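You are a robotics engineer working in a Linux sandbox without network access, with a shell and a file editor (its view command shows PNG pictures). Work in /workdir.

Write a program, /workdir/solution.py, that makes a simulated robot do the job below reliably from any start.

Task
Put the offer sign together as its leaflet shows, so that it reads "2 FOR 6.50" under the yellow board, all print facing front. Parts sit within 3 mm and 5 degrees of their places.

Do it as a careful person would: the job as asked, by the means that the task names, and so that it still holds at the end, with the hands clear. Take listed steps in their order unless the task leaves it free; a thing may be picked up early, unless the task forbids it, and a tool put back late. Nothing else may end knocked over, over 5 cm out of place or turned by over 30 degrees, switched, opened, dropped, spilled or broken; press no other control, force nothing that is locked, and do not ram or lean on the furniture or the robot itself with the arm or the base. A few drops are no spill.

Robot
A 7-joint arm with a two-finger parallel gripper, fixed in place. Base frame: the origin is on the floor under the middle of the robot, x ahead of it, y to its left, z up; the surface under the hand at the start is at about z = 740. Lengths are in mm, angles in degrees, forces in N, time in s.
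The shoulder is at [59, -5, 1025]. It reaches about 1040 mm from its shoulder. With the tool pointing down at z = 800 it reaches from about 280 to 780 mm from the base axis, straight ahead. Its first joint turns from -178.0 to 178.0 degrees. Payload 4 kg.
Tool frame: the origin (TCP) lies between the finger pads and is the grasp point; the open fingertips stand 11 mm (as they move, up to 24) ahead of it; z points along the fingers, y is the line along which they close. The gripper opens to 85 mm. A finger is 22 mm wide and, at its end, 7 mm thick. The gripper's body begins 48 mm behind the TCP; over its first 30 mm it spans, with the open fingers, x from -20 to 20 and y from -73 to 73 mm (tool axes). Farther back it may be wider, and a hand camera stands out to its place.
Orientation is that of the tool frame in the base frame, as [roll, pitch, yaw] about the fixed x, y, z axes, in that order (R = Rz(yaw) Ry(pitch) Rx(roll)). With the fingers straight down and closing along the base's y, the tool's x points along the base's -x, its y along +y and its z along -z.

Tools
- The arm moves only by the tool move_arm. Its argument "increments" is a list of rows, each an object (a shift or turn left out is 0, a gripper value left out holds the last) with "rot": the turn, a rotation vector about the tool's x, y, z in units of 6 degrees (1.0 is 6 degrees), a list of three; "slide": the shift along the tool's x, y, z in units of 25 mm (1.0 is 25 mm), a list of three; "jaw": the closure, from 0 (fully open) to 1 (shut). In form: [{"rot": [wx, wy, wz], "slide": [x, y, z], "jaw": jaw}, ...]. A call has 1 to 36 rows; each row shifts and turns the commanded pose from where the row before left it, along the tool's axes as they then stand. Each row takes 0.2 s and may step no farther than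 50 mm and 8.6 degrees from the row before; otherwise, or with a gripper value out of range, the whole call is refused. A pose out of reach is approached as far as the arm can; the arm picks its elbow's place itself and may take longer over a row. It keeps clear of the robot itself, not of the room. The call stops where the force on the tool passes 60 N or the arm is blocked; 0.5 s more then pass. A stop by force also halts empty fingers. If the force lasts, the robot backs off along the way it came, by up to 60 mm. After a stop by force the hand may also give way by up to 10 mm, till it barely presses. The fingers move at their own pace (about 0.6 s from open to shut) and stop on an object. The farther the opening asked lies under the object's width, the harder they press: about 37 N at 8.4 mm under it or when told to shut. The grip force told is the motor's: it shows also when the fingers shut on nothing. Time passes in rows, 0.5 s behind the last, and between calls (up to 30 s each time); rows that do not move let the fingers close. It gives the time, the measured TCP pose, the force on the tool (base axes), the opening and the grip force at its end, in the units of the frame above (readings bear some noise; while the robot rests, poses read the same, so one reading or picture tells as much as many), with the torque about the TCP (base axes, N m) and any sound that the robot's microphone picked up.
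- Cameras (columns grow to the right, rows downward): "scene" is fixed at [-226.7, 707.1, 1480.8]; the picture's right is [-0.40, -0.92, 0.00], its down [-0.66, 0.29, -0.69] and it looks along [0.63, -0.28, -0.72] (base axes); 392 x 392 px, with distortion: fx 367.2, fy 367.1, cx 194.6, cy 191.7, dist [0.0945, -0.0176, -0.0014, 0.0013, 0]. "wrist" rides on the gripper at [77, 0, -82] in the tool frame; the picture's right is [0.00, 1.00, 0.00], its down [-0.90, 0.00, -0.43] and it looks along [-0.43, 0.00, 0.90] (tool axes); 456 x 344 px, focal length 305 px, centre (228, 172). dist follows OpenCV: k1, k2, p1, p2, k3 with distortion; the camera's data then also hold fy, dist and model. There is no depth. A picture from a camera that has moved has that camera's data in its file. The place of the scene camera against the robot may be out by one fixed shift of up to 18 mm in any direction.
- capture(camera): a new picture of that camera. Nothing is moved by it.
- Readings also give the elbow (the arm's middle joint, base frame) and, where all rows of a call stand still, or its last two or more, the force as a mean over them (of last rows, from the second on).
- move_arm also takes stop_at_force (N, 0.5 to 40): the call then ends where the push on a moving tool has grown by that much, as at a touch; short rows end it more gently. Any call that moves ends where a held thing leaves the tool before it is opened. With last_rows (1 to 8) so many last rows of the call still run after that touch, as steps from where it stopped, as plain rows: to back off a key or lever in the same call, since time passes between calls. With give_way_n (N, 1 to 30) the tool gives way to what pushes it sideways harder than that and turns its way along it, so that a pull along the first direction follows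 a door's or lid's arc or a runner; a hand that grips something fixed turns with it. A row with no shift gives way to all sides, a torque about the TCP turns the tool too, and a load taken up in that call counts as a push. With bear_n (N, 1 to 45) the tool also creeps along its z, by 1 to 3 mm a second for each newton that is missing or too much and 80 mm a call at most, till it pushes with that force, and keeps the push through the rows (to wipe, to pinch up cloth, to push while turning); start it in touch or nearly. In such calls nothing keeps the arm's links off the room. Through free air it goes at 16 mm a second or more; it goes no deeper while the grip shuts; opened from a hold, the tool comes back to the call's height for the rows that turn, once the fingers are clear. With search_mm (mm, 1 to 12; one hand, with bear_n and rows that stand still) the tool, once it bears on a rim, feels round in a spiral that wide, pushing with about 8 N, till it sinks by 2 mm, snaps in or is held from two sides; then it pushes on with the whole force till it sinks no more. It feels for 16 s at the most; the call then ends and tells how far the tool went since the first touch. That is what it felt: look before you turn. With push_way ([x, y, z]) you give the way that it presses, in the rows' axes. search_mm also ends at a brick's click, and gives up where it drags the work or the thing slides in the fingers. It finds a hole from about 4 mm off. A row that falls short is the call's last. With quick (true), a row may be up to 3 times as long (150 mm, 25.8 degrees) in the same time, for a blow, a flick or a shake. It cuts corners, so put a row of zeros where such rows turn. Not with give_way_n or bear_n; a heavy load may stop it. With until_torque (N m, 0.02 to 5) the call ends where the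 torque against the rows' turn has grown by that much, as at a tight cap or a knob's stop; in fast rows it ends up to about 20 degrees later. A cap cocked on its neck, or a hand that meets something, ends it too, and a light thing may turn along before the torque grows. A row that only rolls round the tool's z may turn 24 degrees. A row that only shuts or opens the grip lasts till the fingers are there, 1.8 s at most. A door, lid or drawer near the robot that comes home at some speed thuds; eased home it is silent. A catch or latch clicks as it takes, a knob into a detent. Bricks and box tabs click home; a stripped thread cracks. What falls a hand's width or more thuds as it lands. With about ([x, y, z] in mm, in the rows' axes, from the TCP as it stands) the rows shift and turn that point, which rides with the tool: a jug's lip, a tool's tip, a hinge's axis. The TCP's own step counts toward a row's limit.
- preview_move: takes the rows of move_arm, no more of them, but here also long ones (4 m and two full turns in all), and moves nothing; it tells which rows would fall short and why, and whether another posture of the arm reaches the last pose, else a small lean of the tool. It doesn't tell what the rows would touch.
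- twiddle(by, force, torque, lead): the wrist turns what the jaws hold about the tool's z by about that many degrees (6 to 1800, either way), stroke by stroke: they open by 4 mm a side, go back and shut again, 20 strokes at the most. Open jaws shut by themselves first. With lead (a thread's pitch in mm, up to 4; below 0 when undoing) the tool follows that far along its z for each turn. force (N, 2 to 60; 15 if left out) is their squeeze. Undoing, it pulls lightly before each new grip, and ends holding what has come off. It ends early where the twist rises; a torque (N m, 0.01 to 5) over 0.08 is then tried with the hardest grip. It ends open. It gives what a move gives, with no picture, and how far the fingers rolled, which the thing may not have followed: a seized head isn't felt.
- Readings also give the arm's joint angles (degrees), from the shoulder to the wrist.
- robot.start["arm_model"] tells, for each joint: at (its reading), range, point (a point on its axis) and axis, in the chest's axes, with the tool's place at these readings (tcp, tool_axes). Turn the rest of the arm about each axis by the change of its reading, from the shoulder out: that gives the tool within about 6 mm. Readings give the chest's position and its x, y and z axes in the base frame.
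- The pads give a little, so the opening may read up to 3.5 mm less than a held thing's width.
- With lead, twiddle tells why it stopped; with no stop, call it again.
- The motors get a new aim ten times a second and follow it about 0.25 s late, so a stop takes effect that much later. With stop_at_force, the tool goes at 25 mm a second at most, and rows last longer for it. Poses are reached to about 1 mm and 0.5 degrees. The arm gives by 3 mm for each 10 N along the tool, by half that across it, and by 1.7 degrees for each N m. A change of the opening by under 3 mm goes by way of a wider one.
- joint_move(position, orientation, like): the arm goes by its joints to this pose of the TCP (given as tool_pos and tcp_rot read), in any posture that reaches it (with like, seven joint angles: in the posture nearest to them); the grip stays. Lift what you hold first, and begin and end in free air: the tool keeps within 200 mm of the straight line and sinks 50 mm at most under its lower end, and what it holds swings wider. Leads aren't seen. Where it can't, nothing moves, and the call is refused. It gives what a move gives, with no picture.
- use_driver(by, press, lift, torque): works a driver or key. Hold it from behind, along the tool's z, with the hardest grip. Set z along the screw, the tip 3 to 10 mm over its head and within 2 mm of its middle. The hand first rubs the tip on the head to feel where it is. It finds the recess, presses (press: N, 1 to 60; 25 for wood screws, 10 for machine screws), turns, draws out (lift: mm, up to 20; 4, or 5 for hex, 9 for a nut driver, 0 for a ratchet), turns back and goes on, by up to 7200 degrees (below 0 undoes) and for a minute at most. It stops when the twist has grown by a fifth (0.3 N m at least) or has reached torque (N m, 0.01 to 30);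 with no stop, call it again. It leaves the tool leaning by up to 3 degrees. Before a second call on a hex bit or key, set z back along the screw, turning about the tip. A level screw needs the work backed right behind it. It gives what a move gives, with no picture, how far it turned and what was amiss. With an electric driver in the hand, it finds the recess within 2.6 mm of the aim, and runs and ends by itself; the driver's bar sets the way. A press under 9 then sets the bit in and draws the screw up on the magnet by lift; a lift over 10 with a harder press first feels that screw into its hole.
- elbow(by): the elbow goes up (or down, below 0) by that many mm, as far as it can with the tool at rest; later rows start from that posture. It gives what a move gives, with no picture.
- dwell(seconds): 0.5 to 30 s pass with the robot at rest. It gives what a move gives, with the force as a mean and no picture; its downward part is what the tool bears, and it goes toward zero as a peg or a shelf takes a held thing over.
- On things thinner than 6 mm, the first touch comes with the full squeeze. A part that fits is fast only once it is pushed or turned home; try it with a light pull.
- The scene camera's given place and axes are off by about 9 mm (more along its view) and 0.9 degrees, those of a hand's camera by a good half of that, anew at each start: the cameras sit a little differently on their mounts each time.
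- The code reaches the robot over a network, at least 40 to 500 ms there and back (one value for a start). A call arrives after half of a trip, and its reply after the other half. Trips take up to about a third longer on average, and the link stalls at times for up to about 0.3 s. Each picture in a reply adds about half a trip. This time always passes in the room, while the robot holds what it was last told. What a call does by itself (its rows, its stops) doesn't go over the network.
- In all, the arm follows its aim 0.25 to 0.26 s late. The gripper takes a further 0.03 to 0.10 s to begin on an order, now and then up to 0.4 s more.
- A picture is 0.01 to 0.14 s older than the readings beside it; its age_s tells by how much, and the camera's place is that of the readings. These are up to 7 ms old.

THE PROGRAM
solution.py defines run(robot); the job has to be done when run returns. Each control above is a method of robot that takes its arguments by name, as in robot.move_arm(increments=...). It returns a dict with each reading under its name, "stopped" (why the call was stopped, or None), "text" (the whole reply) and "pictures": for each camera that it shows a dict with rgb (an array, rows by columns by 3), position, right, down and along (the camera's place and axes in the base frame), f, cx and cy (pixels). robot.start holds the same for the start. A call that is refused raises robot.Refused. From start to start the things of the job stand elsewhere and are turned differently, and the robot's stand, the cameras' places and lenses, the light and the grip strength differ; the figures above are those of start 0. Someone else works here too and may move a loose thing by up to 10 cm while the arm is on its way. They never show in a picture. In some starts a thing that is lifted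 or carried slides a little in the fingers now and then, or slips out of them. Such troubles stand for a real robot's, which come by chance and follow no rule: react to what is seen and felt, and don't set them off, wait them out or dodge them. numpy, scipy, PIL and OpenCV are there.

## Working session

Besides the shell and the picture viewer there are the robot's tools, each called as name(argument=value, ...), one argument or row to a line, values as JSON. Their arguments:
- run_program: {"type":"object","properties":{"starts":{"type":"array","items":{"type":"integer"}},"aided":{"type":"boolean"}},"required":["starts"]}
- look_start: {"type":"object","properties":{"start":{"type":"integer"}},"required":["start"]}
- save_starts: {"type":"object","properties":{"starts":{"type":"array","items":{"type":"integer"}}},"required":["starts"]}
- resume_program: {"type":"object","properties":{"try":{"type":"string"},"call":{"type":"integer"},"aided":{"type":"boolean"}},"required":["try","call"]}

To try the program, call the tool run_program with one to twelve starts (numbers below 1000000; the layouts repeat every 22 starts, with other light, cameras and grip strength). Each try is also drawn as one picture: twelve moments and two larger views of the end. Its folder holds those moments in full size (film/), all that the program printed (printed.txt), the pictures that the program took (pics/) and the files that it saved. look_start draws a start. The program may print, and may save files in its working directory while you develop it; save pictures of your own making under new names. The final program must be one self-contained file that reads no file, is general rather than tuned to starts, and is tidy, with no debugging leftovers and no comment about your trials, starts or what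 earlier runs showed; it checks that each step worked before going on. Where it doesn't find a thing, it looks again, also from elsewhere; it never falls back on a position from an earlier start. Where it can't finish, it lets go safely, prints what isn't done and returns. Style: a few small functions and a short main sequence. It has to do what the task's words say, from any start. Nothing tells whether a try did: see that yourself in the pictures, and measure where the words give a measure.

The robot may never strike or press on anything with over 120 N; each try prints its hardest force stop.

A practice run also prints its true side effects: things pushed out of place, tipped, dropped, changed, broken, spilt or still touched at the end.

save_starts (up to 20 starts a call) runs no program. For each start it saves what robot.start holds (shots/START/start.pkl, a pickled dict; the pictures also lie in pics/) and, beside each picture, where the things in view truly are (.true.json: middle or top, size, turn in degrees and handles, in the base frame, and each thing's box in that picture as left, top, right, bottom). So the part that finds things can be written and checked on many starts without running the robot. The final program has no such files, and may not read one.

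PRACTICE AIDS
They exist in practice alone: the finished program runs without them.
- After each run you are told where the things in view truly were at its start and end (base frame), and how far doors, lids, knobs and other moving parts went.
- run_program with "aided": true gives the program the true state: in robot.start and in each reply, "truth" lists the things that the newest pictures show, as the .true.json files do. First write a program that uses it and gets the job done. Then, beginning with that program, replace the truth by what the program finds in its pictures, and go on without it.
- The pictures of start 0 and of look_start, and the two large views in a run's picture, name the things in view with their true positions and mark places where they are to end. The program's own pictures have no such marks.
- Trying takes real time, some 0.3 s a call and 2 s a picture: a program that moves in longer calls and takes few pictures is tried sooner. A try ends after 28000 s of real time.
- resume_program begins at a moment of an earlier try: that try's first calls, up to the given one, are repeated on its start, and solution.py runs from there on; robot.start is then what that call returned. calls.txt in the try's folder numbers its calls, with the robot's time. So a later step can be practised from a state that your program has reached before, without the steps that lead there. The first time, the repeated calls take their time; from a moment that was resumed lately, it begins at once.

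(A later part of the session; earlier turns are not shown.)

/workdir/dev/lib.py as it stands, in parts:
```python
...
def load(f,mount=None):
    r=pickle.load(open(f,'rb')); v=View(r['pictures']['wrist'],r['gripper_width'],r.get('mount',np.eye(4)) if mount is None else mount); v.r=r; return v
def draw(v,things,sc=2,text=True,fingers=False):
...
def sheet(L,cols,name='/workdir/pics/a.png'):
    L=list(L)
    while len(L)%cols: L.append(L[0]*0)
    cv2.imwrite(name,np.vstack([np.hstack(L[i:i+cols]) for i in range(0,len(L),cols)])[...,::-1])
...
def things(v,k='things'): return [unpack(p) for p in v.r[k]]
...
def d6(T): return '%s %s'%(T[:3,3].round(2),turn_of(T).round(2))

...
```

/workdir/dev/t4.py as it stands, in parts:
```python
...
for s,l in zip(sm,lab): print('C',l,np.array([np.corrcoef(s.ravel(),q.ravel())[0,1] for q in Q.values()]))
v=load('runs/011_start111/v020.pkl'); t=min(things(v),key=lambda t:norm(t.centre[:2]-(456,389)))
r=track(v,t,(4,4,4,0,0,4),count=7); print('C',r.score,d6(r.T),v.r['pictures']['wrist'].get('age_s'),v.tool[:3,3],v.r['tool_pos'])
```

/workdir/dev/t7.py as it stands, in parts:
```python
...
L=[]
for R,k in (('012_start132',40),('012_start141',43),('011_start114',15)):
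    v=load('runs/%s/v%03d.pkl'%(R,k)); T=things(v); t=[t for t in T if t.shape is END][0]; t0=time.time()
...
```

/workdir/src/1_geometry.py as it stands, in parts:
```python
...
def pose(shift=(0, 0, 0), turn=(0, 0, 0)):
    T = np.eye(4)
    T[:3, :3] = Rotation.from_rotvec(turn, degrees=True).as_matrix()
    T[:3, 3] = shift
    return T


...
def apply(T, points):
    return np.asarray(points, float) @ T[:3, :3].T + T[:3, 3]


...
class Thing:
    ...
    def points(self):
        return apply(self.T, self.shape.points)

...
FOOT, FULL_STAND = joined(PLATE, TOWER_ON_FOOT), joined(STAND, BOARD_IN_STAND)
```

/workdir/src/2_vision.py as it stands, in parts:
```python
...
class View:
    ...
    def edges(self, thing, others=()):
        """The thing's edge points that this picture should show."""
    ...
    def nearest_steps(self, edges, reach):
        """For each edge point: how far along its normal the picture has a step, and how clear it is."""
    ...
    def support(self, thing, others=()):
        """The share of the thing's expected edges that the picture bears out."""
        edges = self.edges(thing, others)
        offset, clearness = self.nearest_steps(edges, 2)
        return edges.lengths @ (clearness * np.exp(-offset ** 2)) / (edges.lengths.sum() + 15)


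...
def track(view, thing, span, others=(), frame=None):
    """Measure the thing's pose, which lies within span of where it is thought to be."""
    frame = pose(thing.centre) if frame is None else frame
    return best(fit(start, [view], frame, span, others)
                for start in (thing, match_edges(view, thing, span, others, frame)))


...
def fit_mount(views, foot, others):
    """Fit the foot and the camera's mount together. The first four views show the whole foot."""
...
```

run_program(
  starts=[154,163,156,168],
)

```text
start 154: the program ran to its end; ended at 553 s after 178 calls; force stops 0; side effects: sign two on the floor; picture: runs/013_start154/film.png
truly, at the start (base frame, mm): sign foot middle [332.0, 477.0, 771.0], turned -47.0 degrees; figure two block middle [219.0, 327.0, 765.0], turned -30.0 degrees; word block middle [214.0, 633.0, 765.0], turned 27.0 degrees; figure six block middle [576.0, 226.0, 765.0], turned -29.0 degrees; figure five block middle [445.0, 593.0, 765.0], turned 152.0 degrees; figure zero block middle [317.0, 328.0, 765.0], turned -178.0 degrees; end piece middle [99.0, 563.0, 765.0], turned -49.0 degrees; grooved post middle [556.0, 491.0, 798.0], turned -136.0 degrees; grooved post middle [592.0, 454.0, 798.0], turned -136.0 degrees; offer board middle [432.0, 512.0, 785.0], turned -44.0 degrees; figure eight block middle [158.0, 430.0, 765.0], turned -50.0 degrees
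truly, at the end (base frame, mm): sign foot middle [332.0, 477.0, 771.0], turned -47.0 degrees; figure two block middle [202.0, 593.0, 11.0], turned -11.0 degrees; word block middle [214.0, 633.0, 765.0], turned 27.0 degrees; figure six block middle [576.0, 226.0, 765.0], turned -29.0 degrees; figure five block middle [445.0, 593.0, 765.0], turned 152.0 degrees; figure zero block middle [317.0, 328.0, 765.0], turned -178.0 degrees; end piece middle [99.0, 563.0, 765.0], turned -49.0 degrees; grooved post middle [556.0, 491.0, 798.0], turned -136.0 degrees; grooved post middle [592.0, 454.0, 798.0], turned -136.0 degrees; offer board middle [432.0, 512.0, 785.0], turned -44.0 degrees; figure eight block middle [158.0, 430.0, 765.0], turned -50.0 degrees; card holder middle [432.0, 511.0, 751.0], turned -44.0 degrees; sign leaflet middle [530.0, 745.0, 873.0], turned -48.0 degrees; post holder middle [574.0, 473.0, 755.0], turned -46.0 degrees; figure three block middle [483.0, 281.0, 765.0], turned -40.0 degrees
truly, parts that move: brown mailer left inner wall turns from 90 (shut) to 0 (open) degrees: 0 at the start, 0 to 0 on the way, 0 at the end; brown mailer left wall top turns from 90 (shut) to 0 (open) degrees: 0 at the start, 0 to 0 on the way, 0 at the end; brown mailer left outer wall turns from 90 (shut) to 0 (open) degrees: -0 at the start, -0 to -0 on the way, -0 at the end
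EXC Trouble('no block reads "2"')

start 163: the program ran to its end; ended at 548 s after 205 calls; force stops 0; side effects: none; picture: runs/013_start163/film.png
truly, at the start (base frame, mm): sign foot middle [394.0, 402.0, 771.0], turned -44.0 degrees; figure two block middle [363.0, 270.0, 765.0], turned 57.0 degrees; word block middle [489.0, 123.0, 765.0], turned 94.0 degrees; figure six block middle [667.0, 292.0, 765.0], turned -143.0 degrees; figure five block middle [108.0, 606.0, 765.0], turned 114.0 degrees; figure zero block middle [475.0, 540.0, 765.0], turned -42.0 degrees; end piece middle [259.0, 414.0, 765.0], turned -112.0 degrees; grooved post middle [607.0, 419.0, 798.0], turned -130.0 degrees; grooved post middle [647.0, 385.0, 798.0], turned -130.0 degrees; offer board middle [416.0, 511.0, 785.0], turned -41.0 degrees; figure eight block middle [193.0, 394.0, 765.0], turned -50.0 degrees; figure three block middle [518.0, 246.0, 765.0], turned -40.0 degrees; card holder middle [415.0, 510.0, 751.0], turned -41.0 degrees; post holder middle [627.0, 402.0, 755.0], turned -40.0 degrees
truly, at the end (base frame, mm): sign foot middle [394.0, 402.0, 771.0], turned -44.0 degrees; figure two block middle [330.0, 462.0, 777.0], turned -44.0 degrees; word block middle [363.0, 431.0, 777.0], turned -44.0 degrees; figure six block middle [400.0, 396.0, 777.0], turned -44.0 degrees; figure five block middle [428.0, 369.0, 777.0], turned -44.0 degrees; figure zero block middle [453.0, 345.0, 777.0], turned -44.0 degrees; end piece middle [475.0, 324.0, 777.0], turned -44.0 degrees; grooved post middle [607.0, 419.0, 798.0], turned -130.0 degrees; grooved post middle [647.0, 385.0, 798.0], turned -130.0 degrees; offer board middle [416.0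, 511.0, 785.0], turned -41.0 degrees; post holder middle [627.0, 402.0, 755.0], turned -40.0 degrees; figure three block middle [518.0, 246.0, 765.0], turned -40.0 degrees; sign leaflet middle [662.0, 622.0, 873.0], turned -45.0 degrees; card holder middle [415.0, 510.0, 751.0], turned -41.0 degrees; index tab carton middle [707.0, 170.0, 749.0], turned 49.0 degrees; pen carton middle [594.0, 64.0, 749.0], turned 44.0 degrees
truly, parts that move: brown mailer left inner wall turns from 90 (shut) to 0 (open) degrees: 0 at the start, 0 to 0 on the way, 0 at the end; brown mailer left wall top turns from 90 (shut) to 0 (open) degrees: 0 at the start, 0 to 0 on the way, 0 at the end; brown mailer left outer wall turns from 90 (shut) to 0 (open) degrees: -0 at the start, -0 to -0 on the way, -0 at the end
EXC TypeError("can't multiply sequence by non-int of type 'numpy.bool'")

start 156: the program ran to its end; ended at 655 s after 247 calls; force stops 0; side effects: none; picture: runs/013_start156/film.png
truly, at the start (base frame, mm): sign foot middle [249.0, 487.0, 771.0], turned 119.0 degrees; figure two block middle [386.0, 270.0, 765.0], turned 19.0 degrees; word block middle [134.0, 645.0, 765.0], turned 171.0 degrees; figure six block middle [578.0, 360.0, 765.0], turned 79.0 degrees; figure five block middle [78.0, 585.0, 765.0], turned 94.0 degrees; figure zero block middle [-15.0, 565.0, 765.0], turned 130.0 degrees; end piece middle [153.0, 720.0, 765.0], turned -10.0 degrees; grooved post middle [478.0, 454.0, 798.0], turned -150.0 degrees; grooved post middle [504.0, 409.0, 798.0], turned -150.0 degrees; offer board middle [348.0, 610.0, 785.0], turned -39.0 degrees; figure eight block middle [122.0, 465.0, 765.0], turned -50.0 degrees; figure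 three block middle [447.0, 316.0, 765.0], turned -40.0 degrees; card holder middle [347.0, 610.0, 751.0], turned -39.0 degrees; post holder middle [491.0, 431.0, 755.0], turned -60.0 degrees; sign leaflet middle [511.0, 680.0, 873.0], turned -46.0 degrees
truly, at the end (base frame, mm): sign foot middle [249.0, 487.0, 771.0], turned 119.0 degrees; figure two block middle [292.0, 411.0, 777.0], turned 119.0 degrees; word block middle [269.0, 451.0, 777.0], turned 119.0 degrees; figure six block middle [244.0, 496.0, 777.0], turned 119.0 degrees; figure five block middle [225.0, 531.0, 777.0], turned 119.0 degrees; figure zero block middle [209.0, 561.0, 777.0], turned 119.0 degrees; end piece middle [193.0, 588.0, 777.0], turned 119.0 degrees; grooved post middle [478.0, 454.0, 798.0], turned -150.0 degrees; grooved post middle [504.0, 409.0, 798.0], turned -150.0 degrees; offer board middle [348.0, 610.0, 785.0], turned -39.0 degrees; post holder middle [491.0, 431.0, 755.0], turned -60.0 degrees; figure three block middle [447.0, 316.0, 765.0], turned -40.0 degrees; sign leaflet middle [511.0, 680.0, 873.0], turned -46.0 degrees; card holder middle [347.0, 610.0, 751.0], turned -39.0 degrees; index tab carton middle [636.0, 240.0, 749.0], turned 49.0 degrees; pen carton middle [523.0, 134.0, 749.0], turned 44.0 degrees
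truly, parts that move: brown mailer left inner wall turns from 90 (shut) to 0 (open) degrees: 0 at the start, 0 to 0 on the way, 0 at the end; brown mailer left wall top turns from 90 (shut) to 0 (open) degrees: 0 at the start, 0 to 0 on the way, 0 at the end; brown mailer left lid wing turns from 90 (shut) to 0 (open) degrees: 0 at the start, 0 to 0 on the way, 0 at the end; brown mailer left outer wall turns from 90 (shut) to 0 (open) degrees: -0 at the start, -0 to -0 on the way, -0 at the end
EXC TypeError("can't multiply sequence by non-int of type 'numpy.bool'")

start 168: the program ran to its end; ended at 1135 s after 491 calls; force stops 0; side effects: sign end is still touched; picture: runs/013_start168/film.png
truly, at the start (base frame, mm): sign foot middle [243.0, 586.0, 771.0], turned 126.0 degrees; figure two block middle [451.0, 306.0, 765.0], turned -116.0 degrees; word block middle [236.0, 421.0, 765.0], turned 22.0 degrees; figure six block middle [341.0, 325.0, 765.0], turned -34.0 degrees; figure five block middle [18.0, 660.0, 765.0], turned 113.0 degrees; figure zero block middle [83.0, 697.0, 765.0], turned 148.0 degrees; end piece middle [209.0, 821.0, 765.0], turned 32.0 degrees; grooved post middle [473.0, 499.0, 798.0], turned -111.0 degrees; grooved post middle [521.0, 480.0, 798.0], turned -111.0 degrees; offer board middle [381.0, 683.0, 785.0], turned -56.0 degrees; figure eight block middle [122.0, 536.0, 765.0], turned -50.0 degrees
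truly, at the end (base frame, mm): sign foot middle [243.0, 586.0, 771.0], turned 126.0 degrees; figure two block middle [296.0, 515.0, 777.0], turned 126.0 degrees; word block middle [268.0, 552.0, 777.0], turned 126.0 degrees; figure six block middle [238.0, 593.0, 777.0], turned 126.0 degrees; figure five block middle [212.0, 628.0, 777.0], turned 126.0 degrees; figure zero block middle [192.0, 656.0, 777.0], turned 125.0 degrees; end piece middle [174.0, 681.0, 782.0], turned 125.0 degrees; grooved post middle [473.0, 499.0, 798.0], turned -111.0 degrees; grooved post middle [521.0, 480.0, 798.0], turned -111.0 degrees; offer board middle [381.0, 683.0, 785.0], turned -56.0 degrees; figure eight block middle [122.0, 536.0, 765.0], turned -50.0 degrees; card holder middle [380.0, 683.0, 751.0], turned -56.0 degrees; sign leaflet middle [479.0, 844.0, 873.0], turned -47.0 degrees; post holder middle [497.0, 490.0, 755.0], turned -21.0 degrees; figure three block middle [447.0, 387.0, 765.0], turned -40.0 degrees
truly, parts that move: brown mailer left inner wall turns from 90 (shut) to 0 (open) degrees: 0 at the start, 0 to 0 on the way, 0 at the end; brown mailer left outer wall turns from 90 (shut) to 0 (open) degrees: -0 at the start, -0 to -0 on the way, -0 at the end; brown mailer left wall top turns from 90 (shut) to 0 (open) degrees: 0 at the start, 0 to 0 on the way, 0 at the end; brown mailer left front ear turns from 90 (shut) to 0 (open) degrees: -0 at the start, -0 to -0 on the way, -0 at the end; brown mailer front wall turns from 90 (shut) to 0 (open) degrees: 0 at the start, 0 to 0 on the way, 0 at the end
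EXC Trouble('the end piece does not go home')
```

```bash
cd /workdir; sed -n '/FETCH 2/,/TROUBLE/p' runs/013_start154/log.txt | head -32 | grep -v "read_bl\|elbow" | cut -c1-190; echo; grep -c TROUBLE runs/013*/log.txt; grep -B14 -m1 "not go home" runs/013_start168/log.txt | cut -c1-170; grep -h "DONE\|TROUBLE" runs/013_start168/log.txt | cut -c1-100
```

```text
FETCH 2 call 37
  [pic 17 call 39 t=116] q [ 29.  31. -32. 112.  58.  46. 151.]
    explain block34 0.83 [484.9 278.9 740. ] [  0.    0.  -39.7]
  [pic 18 call 41 t=124] q [ 49.  32.  -5. 102.   2.  42.  16.]
    explain block34 0.85 [314.7 326.9 740. ] [  -0.    -0.  -178.4]
  [pic 19 call 43 t=129] q [67. 75.  8. 12. 10. 88. -6.]
    explain block34 0.77 [442.5 592.9 740. ] [  0.    0.  151.5]
  [pic 20 call 45 t=137] q [ 35.  27. -41. 122.  22.  43. 130.]
    explain block34 0.84 [222.  325.4 740. ] [  0.    0.  -29.5]
RESTAGE 2 [222.  325.4 740. ] [  0.    0.  -29.5]
  [pic 21 call 48 t=144] q [ 52.  28.   5. 118. -26.  40. 124.]
    track 2 0.75 [-0.2  0.   0. ] [ 0.   0.  -0.4]
  move True {'stop_at_force': 4} err [ 1.6 -0.4 -0.1] [0.  0.2 0.3] F [-0.1, 0.5, -0.2] Tq [0.03, -0.02, 0.0] w 40.1  call 50
  move True {'stop_at_force': 15} err [ 0.2  0.5 -0.3] [0. 0. 0.] F [-0.1, 0.0, -0.1] Tq [-0.03, -0.03, 0.0] w 21.8  call 52
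  PICKED 2 grasp [ 3.  -0.  43.4] [  -0. -165.   -0.] w 21.8 26.8
  [pic 22 call 54 t=158] q [ 72.  30.  -2. 121. -29.  31. 112.]
    track 2 0.69 [ 0.3 -0.3  0.6] [ 0.1 -1.  -0. ]
  move False {'step': 2, 'stop_at_force': 3} err [ 0.6 -0.7 -3.6] [ 0.1 -0.6 -0.1] F [-1.2, 0.2, -0.4] Tq [-0.04, -0.03, 0.01] w 21.8 stopped in row 17: touch call 55
  EXTRA move_arm 56 {'heard': 'thud, thud'}
  [pic 23 call 60 t=172] q [ 83.  23.  -8. 119.  -0.  42. 140.]
    explain block58 0.11 [ 80.1 368.7 740. ] [  0.    0.  -45.1]
TROUBLE a block is not where it was call 60
FETCH 2 call 73
  [pic 29 call 75 t=220] q [ 26.  32. -36. 112.  60.  48. 150.]
    explain block34 0.82 [484.4 278.8 740. ] [  0.    0.  -39.6]

runs/013_start154/log.txt:4
runs/013_start156/log.txt:2
runs/013_start163/log.txt:1
runs/013_start168/log.txt:6
    explain end piece 0.81 [ 40.  685.1 740. ] [ 0.   0.  39.7]
  elbow [ 100.   57.   24.   52.  -18.   79. -151.] 
  [pic 77 call 322 t=736] q [ 84.  67. -31.  37.  28.  81. 118.]
    track end piece 0.77 [ 0.2 -0.7  0. ] [0.  0.  0.5]
  move True {'stop_at_force': 4} err [-1.  -0.4 -0.1] [ 0.1  0.2 -0.1] F [0.2, 0.9, 0.2] Tq [0.02, 0.0, 0.02] w 40.6  call 324
  move True {'stop_at_force': 15} err [-1.8 -0.9  2.2] [-0.  -0.1 -0.1] F [-0.1, -0.6, -0.8] Tq [0.01, -0.02, 0.03] w 22.0  call 326
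  PICKED end piece grasp [-0.  -0.  43.8] [  0. 180.   0.] w 22.0 32.9
  [pic 78 call 329 t=757] q [  83.   65.   11.   31.  -10.   85. -132.]
    track end piece 0.61 [-0.3  0.   0.6] [-0.   0.6  0.1]
    track foot 0.78 [ 0.  -0.4 -0. ] [0.  0.  0.1]
    shift [ 0.1  0.  -0. ]
  move True {'step': 1.2, 'stop_at_force': 4} err [0.5 0.1 0.3] [-0.1  0.1 -0.3] F [0.0, 0.6, -0.9] Tq [0.0, -0.01, -0.03] w 22.0  call 332
  move True {'step': 4, 'stop_at_force': 10} err [-0.   0.9 -0.4] [-0.1  0.1 -0.3] F [0.9, -0.7, 0.0] Tq [0.01, 0.01, 0.02] w 22.0  call 333
  move False {'step': 1.2, 'stop_at_force': 8} err [ -1.3  -0.3 -11.3] [-0.  -0.1  0.1] F [0.9, 0.0, 0.3] Tq [0.0, 0.0, -0.04] w 22.0 stopped in row 10: touch call 334
TROUBLE the end piece does not go home call 334
DONE 2 [-0.3  0.2  2.1] [-0.  -0.1  0.3]
DONE FOR [-0.   0.3  2. ] [-0.  0.  0.]
DONE 6. [-0.  -0.2  1.7] [ 0.1  0.1 -0.2]
DONE 5 [4.  0.4 2.1] [-0.1 -0.3  0.2]
TROUBLE the block does not enter its joint call 195
TROUBLE the block does not enter its joint call 255
DONE 0 [-0.5  0.1  1.5] [-0.1  0.2 -0.2]
TROUBLE the end piece does not go home call 334
TROUBLE the end piece does not enter its joint call 394
TROUBLE the end piece does not go home call 424
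TROUBLE the end piece does not go home call 491
```

```bash
cd /workdir; grep -h "MOUNT" runs/013*/log.txt; grep -h "DONE\|TROUBLE" runs/013_start1{56,63}/log.txt | cut -c1-70 | paste - - ; grep -B12 -A14 -m1 "DONE 5" runs/013_start168/log.txt | grep "pic\|track\|SEAT\|shift" | cut -c1-100; cat > dev/t6.py <<'EOF'
exec(open('/workdir/dev/lib.py').read())
L=[]
for R in sys.argv[1:]:
    V=[load('runs/%s/v%03d.pkl'%(R,k)) for k in range(6,12)]; T=things(V[0]); f=[t for t in T if t.shape is FOOT][0]; O=[t for t in T if t is not f]
    f=fit_mount(V,f,O); print(R,d6(V[0].mount),f.score)
    for v in V:
        r=track(v,f,(3,3,3,0,0,1),O,f.T); print('   ',d6(inv(f.T)@r.T),'%.2f %.2f'%(v.support(f,O),r.score)); L.append(draw(v,[f],1.35))
sheet(L,3)
EOF
python3 dev/t6.py 013_start168
```

```text
MOUNT [ 3.9 -0.1 -8. ] [0.4 0.6 0.6] score 0.63 foot [332.1 475.9 740. ] [  0.    0.  -47.4]
MOUNT [-1.6 -0.7 -8.1] [-0.3  0.5 -0.3] score 0.66 foot [248.8 487.4 740. ] [  0.   0. 119.]
MOUNT [  2.7  -2.2 -13.4] [-0.2 -0.  -0.3] score 0.56 foot [393.6 401.  740. ] [  0.    0.  -43.8]
MOUNT [ 5.6 -1.2 -2.2] [0.5 0.3 0.2] score 0.72 foot [243.4 585.7 740. ] [  0.    0.  126.2]
DONE 2 [-1.   0.2  2.6] [ 0.1 -0.1  0.4]	DONE FOR [0.3 0.5 1.9] [ 0.1  0.  -0. ]
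DONE 6. [-0.3  0.2  1.9] [ 0.2 -0.1  0.2]	DONE 5 [-0.5 -0.5  2. ] [-0.2  0.   0.2]
DONE 0 [0.4 0.4 1.5] [-0. -0.  0.]	TROUBLE the arm stopped on its way (stopped in row 8: the held thing l
TROUBLE the end piece does not go home call 209	DONE end piece [ 1.2 -0.1 -0.5] [-0.  -0.   0.2]
DONE 2 [ 0.1 -0.2  0.6] [ 0.1 -0.1  0.1]	DONE FOR [ 0.7 -0.6  0.1] [-0.1 -0.2 -0.1]
DONE 6. [-0.1 -0.3  0.5] [ 0.   0.1 -0.5]	TROUBLE the arm stopped on its way (stopped in row 22: the held thing 
DONE 5 [ 0.6  0.3 -0.4] [ 0.1 -0.  -0.3]	DONE 0 [-0.4 -0.3 -0. ] [ 0.1  0.1 -0.3]
DONE end piece [ 0.4 -0.3 -0.5] [-0.1  0.1  0.2]	
  [pic 35 call 132 t=330] q [  82.   56.   15.   52.  -13.   73. -124.]
    track 5 0.73 [ 0.1 -0.   0. ] [-0.   0.2  0. ]
    track foot 0.84 [-0.1  0.1  0. ] [0. 0. 0.]
    shift [ 0.03 -0.04 -0.  ]
  SEAT [2.5 0.5 0.7] [-0.1 -0.1  0.3]
  [pic 36 call 141 t=351] q [  82.   57.   14.   54.  -13.   71. -123.]
    track foot 0.70 [-1.7  0.4 -0. ] [ 0.   0.  -0.1]
    track 5 0.84 [-0.1  0.3  1.4] [ 0.  -0.2 -0.2]
  [pic 37 call 143 t=353] q [  91.   66.   10.   33.  -10.   82. -116.]
    track 0 0.82 [-0.2 -1.5  0. ] [ 0.   0.  -0.5]
  [pic 38 call 149 t=366] q [  83.   60.   14.   42.  -12.   79. -127.]
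    track 0 0.70 [-0.8  0.4  0.8] [0.1 0.1 0. ]
    track foot 0.72 [ 4.3  0.2 -0. ] [ 0.   0.  -0.1]
    shift [ 0.01  0.35 -0.  ]
  [pic 39 call 155 t=376] q [  83.   60.   14.   43.  -12.   78. -128.]
    track 0 0.70 [0.2 0.1 0.4] [ 0.  -0.2  0.1]
    track foot 0.73 [ 0.2 -0.2 -0. ] [ 0.  0. -0.]
013_start168 [ 5.62 -1.24 -2.16] [0.5  0.26 0.23] 0.7226015835439344
    [-0.27  0.1   0.81] [ 0.    0.   -0.05] 0.81 0.83
    [-0.1   0.26 -0.34] [0. 0. 0.] 0.73 0.73
    [ 1.27 -0.15  1.36] [ 0.  0. -0.] 0.84 0.87
    [0.21 0.12 0.19] [0.   0.   0.02] 0.72 0.72
    [-0.97 -0.55 -1.77] [0.   0.   0.06] 0.73 0.79
    [ 0.13 -0.12  0.09] [ 0.    0.   -0.02] 0.73 0.73
```

View /workdir/pics/a.png

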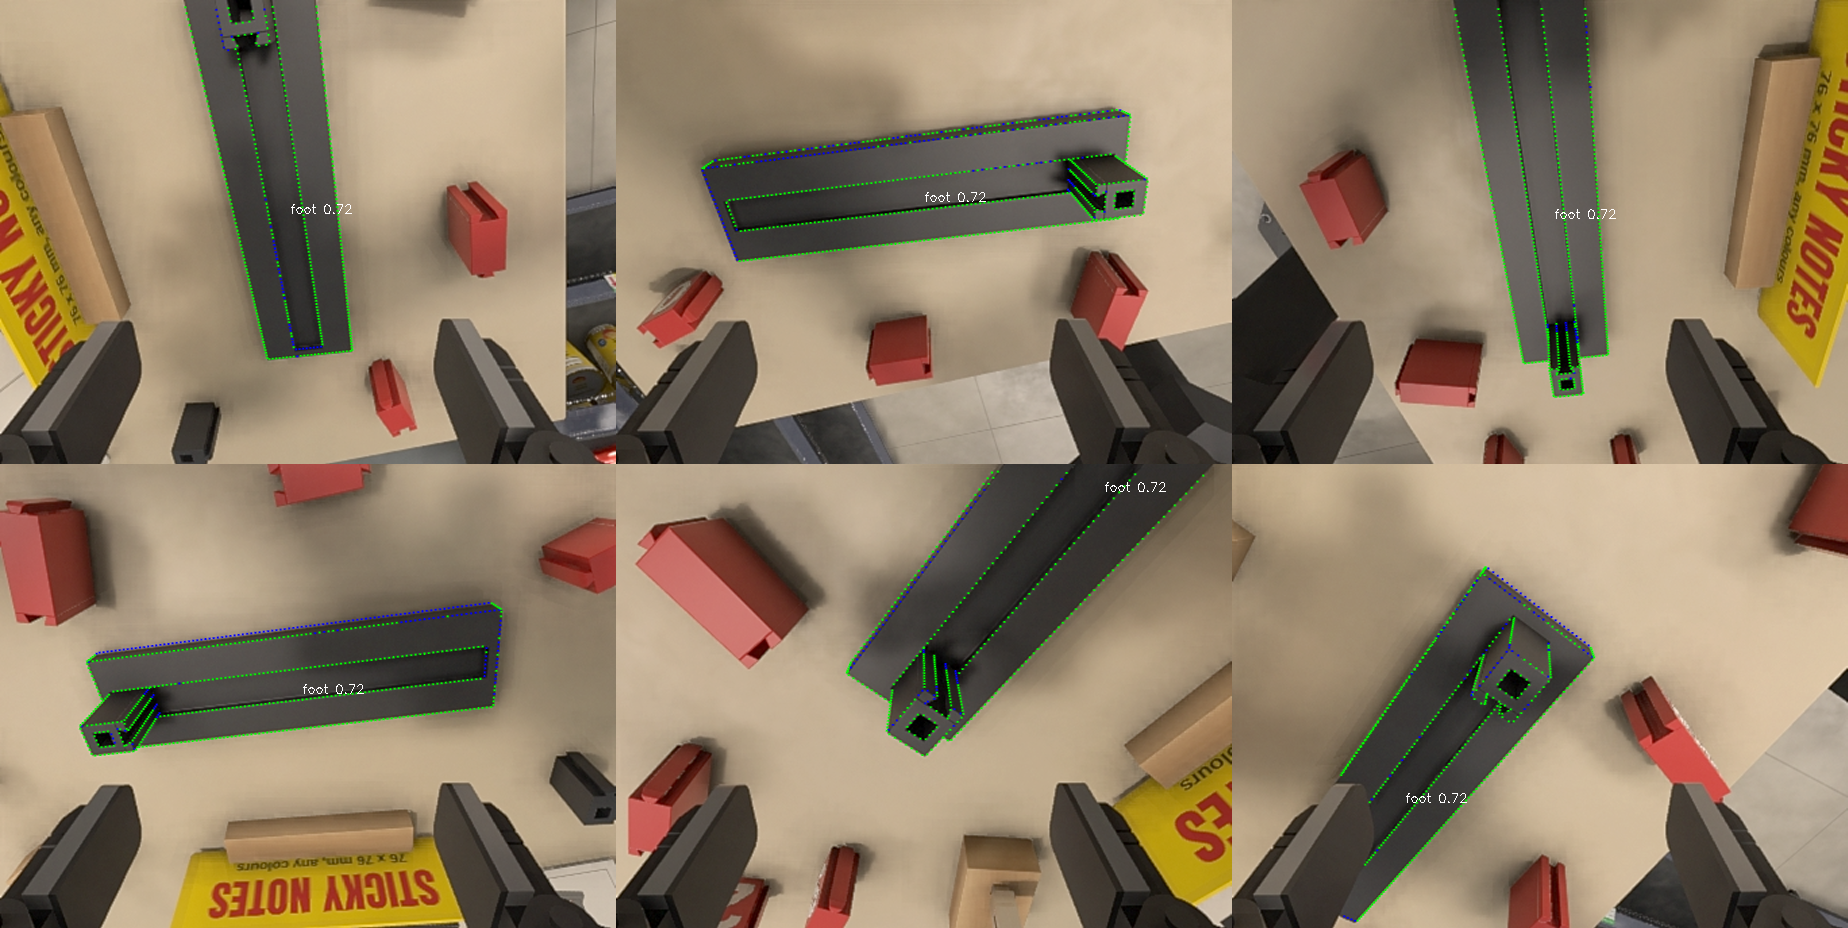

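```bash
cd /workdir; for r in 156 163; do grep -B4 -A16 "TROUBLE the arm" runs/013_start$r/log.txt | grep -v "\[pic\|elbow\|read_" | cut -c1-330; done; cat > dev/ba.py <<'EOF'
exec(open('/workdir/dev/lib.py').read())
from scipy.optimize import least_squares
names='hl hw rim ch cend top tx0 tx1 tw sx sw floor'.split(); D0=np.array([138.8,36,17,12,131,62,-130.9,-102.9,11,-118.9,5.35,12])
def deform(P,D):
    d=dict(zip(names,D-D0)); Q=P.copy(); x,y,z=P.T; n=lambda a,b:abs(a-b)<.02
    Q[:,0]+=np.sign(x)*(n(abs(x),138.8)*d['hl']+n(abs(x),131)*d['cend'])+n(x,-130.9)*d['tx0']+((x>-108.5)&(x<-102.8)&(abs(y)<11.1))*d['tx1']+n(abs(x+118.9),5.35)*(d['sx']+np.sign(x+118.9)*d['sw'])
    Q[:,1]+=np.sign(y)*(n(abs(y),36)*d['hw']+n(abs(y),12)*d['ch']+n(abs(y),11)*d['tw']+n(abs(y),5.35)*d['sw'])
    Q[:,2]+=n(z,17)*d['rim']+n(z,62)*d['top']+n(z,12)*d['floor']; return Q
for R in ('011_start111','011_start113','011_start114','012_start132','012_start141','013_start154','013_start156','013_start163','013_start168'):
    a=4 if R<'012' else 6
    V=[load('runs/%s/v%03d.pkl'%(R,k)) for k in range(a,a+6)]; T=things(V[0]); f=[t for t in T if t.shape is FOOT][0]; O=[t for t in T if t is not f]
    f=fit_mount(V,f,O); M=V[0].mount
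    for k in list(range(1,a))+list(range(a+6,23)):
        v=load('runs/%s/v%03d.pkl'%(R,k),M)
        if not v.r['held'] and len(v.edges(f,O).points)>80 and v.support(f,O)>.5 and [t for t in things(v) if t.shape is FOOT]: V.append(v)
    x=np.zeros(11+len(D0)); sig=np.r_[[10]*3,[1]*3,5,5,2,.02,.02,[.5]*len(D0)]
    obs=[]
    for v in V:
        e=v.edges(f,O); o,w=v.nearest_steps(e,2); ok=(w>.3)&(e.points[:,2]>1); obs.append((v,e.points[ok],e.normals[ok],((e.pixels*e.normals).sum(1)+o)[ok],np.sqrt(w*e.lengths/3)[ok]))
    def res(x):
        out=[]
        for v,P,N,c,w in obs:
            p=apply(inv(v.given@M@pose(x[:3],x[3:6]))@f.T@pose((x[6],x[7],0),(0,0,x[8])),deform(P,D0+x[11:])); u=p[:,:2]/p[:,2:]
            u=u*(1+x[10]*(u*u).sum(1,keepdims=True))*v.focal*(1+x[9])+v.middle; out.append(((u*N).sum(1)-c)*w)
        return np.concatenate(out+[.3*x/sig])
    r=least_squares(res,x,loss='soft_l1',f_scale=.3,x_scale=sig); x=r.x
    print(R[-3:],len(V),'mad %.2f>%.2f'%(np.median(abs(res(0*x))),np.median(abs(r.fun))),x[:6],'f%% %.2f k %.3f'%(100*x[9],x[10]),(x[11:]).round(1))
print(names)
EOF
python3 dev/ba.py
```

```text
  move True {'stop_at_force': 4} err [-0.9  0.1 -0.3] [ 0.1  0.2 -0.2] F [-0.9, 1.4, -0.4] Tq [-0.01, -0.03, 0.02] w 51.3  call 174
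  move True {'stop_at_force': 15} err [-0.6 -0.1  1.1] [ 0.1  0.1 -0.1] F [0.9, -0.9, -0.2] Tq [0.02, -0.03, -0.02] w 33.0  call 176
  PICKED end piece grasp [-2.7 -2.9 42.7] [-119.3 -119.3  -15.7] w 33.0 22.8
  move False {} err [ 0.1  0.9 -1.4] [-0.1 -0.1  0.1] F [0.0, 0.7, -0.8] Tq [0.0, 0.02, 0.01] w 0.0 stopped in row 8: the held thing left the tool call 177
TROUBLE the arm stopped on its way (stopped in row 8: the held thing left the tool; the commanded pose is now the measured one) call 177
  move True {'stop_at_force': 15} err [ 0.4  0.2 -0.2] [0. 0. 0.] F [-0.6, 0.8, 0.7] Tq [0.0, 0.04, -0.05] w 18.1  call 179
SURVEY foot [248. 487.] 119 0.81; stand [349. 611.] 141 0.72; leaflet [526. 688.] -52 0.00; rack [490. 430.] -60 0.69; post [478. 453.] -150 0.00; post [503. 407.] -150 0.00; block44 [121. 464.] -50 0.77; block34 [446. 315.] -40 0.75; end piece [ 77. 695.] -35 0.72
FETCH end piece call 191
    explain end piece 0.79 [ 79.8 693.8 740. ] [  0.    0.  -36.3]
    track end piece 0.78 [-0.5 -0.3  0. ] [0.  0.  0.1]
  move True {'stop_at_force': 4} err [-0.1  0.4  0.2] [-0.3  0.2  0. ] F [-0.7, 0.0, 0.8] Tq [0.02, 0.01, 0.01] w 39.7  call 199
  PICKED 5 grasp [-0.  -0.  43.8] [  0. 180.   0.] w 21.9 39.3
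  EXTRA move_arm 116 {'heard': 'thud'}
  move False {} err [167.5 -19.2  -8.8] [-0.1 -0.1 84.7] F [2.0, -0.3, 0.4] Tq [0.01, 0.13, -0.01] w 0.1 stopped in row 22: the held thing left the tool call 116
TROUBLE the arm stopped on its way (stopped in row 22: the held thing left the tool; the commanded pose is now the measured one) call 116
  move True {'stop_at_force': 15} err [-1.7 -1.6  0.3] [ 0.1 -0.1  0. ] F [0.4, -0.5, 0.5] Tq [0.01, -0.03, -0.05] w 18.0  call 118
SURVEY foot [392. 401.] -44 0.71; stand [415. 510.] -41 0.70; leaflet [666. 615.] -46 0.00; rack [626. 401.] -40 0.66; post [606. 418.] -130 0.00; post [645. 385.] -130 0.00; block44 [192. 393.] -50 0.75; block34 [516. 245.] -40 0.74; block34 [474. 540.] -43 0.70; block34 [247. 504.] 21 0.52; end piece [257. 414.] -112 0.61
FETCH 5 call 129
    explain block34 0.82 [519.2 243.1 740. ] [  0.    0.  -39.6]
    explain block34 0.65 [519.1 243.4 740. ] [  0.    0.  -39.9]
    explain block34 0.76 [476.5 538.3 740. ] [  0.    0.  -42.1]
111 9 mad 0.26>0.18 [ 0.03  0.2   1.39  0.12  0.   -0.09] f% -0.53 k 0.006 [ 0.2 -0.2 -0.6 -0.   0.2 -0.3 -0.  -0.3  0.  -0.4 -0.2  0. ]
113 12 mad 0.27>0.20 [ 0.11 -0.37  0.78  0.02 -0.03  0.03] f% 0.15 k -0.001 [-0.1 -0.1 -0.9  0.2 -0.5 -0.7 -0.1 -0.2 -0.  -0.2 -0.1  0. ]
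114 14 mad 0.25>0.19 [-0.1  -0.03 -0.   -0.04  0.02 -0.03] f% 0.21 k -0.003 [-0.2 -0.2  0.3  0.1  0.6  0.7  0.3  0.1 -0.2  0.1 -0.1  0. ]
132 7 mad 0.26>0.20 [-0.07 -0.02  1.08  0.03  0.   -0.01] f% 0.01 k 0.006 [-0.4 -0.4 -0.2  0.2 -0.4 -0.   0.3  0.2 -0.1  0.1 -0.2  0. ]
141 13 mad 0.23>0.20 [ 0.09  0.38  0.25  0.08 -0.02 -0.01] f% 0.12 k -0.003 [ 0.  -0.2 -0.   0.  -0.1  0.2  0.  -0.2 -0.  -0.2 -0.   0. ]
154 9 mad 0.21>0.18 [ 0.02 -0.22  1.11  0.04 -0.01 -0.04] f% 0.03 k -0.006 [ 0.2 -0.2 -1.   0.1 -0.3 -0.7 -0.1 -0.3 -0.1 -0.3 -0.1  0. ]
156 10 mad 0.28>0.23 [ 0.35 -0.2   1.12  0.07 -0.07 -0.08] f% 0.20 k -0.005 [ 0.2 -0.2 -1.1  0.   1.  -1.  -0.3 -0.4 -0.1 -0.5 -0.1  0. ]
163 9 mad 0.29>0.22 [-0.41  0.56  0.33  0.04  0.07  0.07] f% -0.02 k -0.006 [-0.1 -0.2  0.6  0.1  0.2  1.1  0.1  0.  -0.1 -0.  -0.3  0. ]
168 10 mad 0.27>0.19 [-0.39 -0.14  0.81  0.01  0.09 -0.01] f% 0.08 k -0.006 [ 0.3 -0.2 -0.5 -0.   1.1 -0.1 -0.3 -0.5 -0.1 -0.5 -0.1  0. ]
['hl', 'hw', 'rim', 'ch', 'cend', 'top', 'tx0', 'tx1', 'tw', 'sx', 'sw', 'floor']
```

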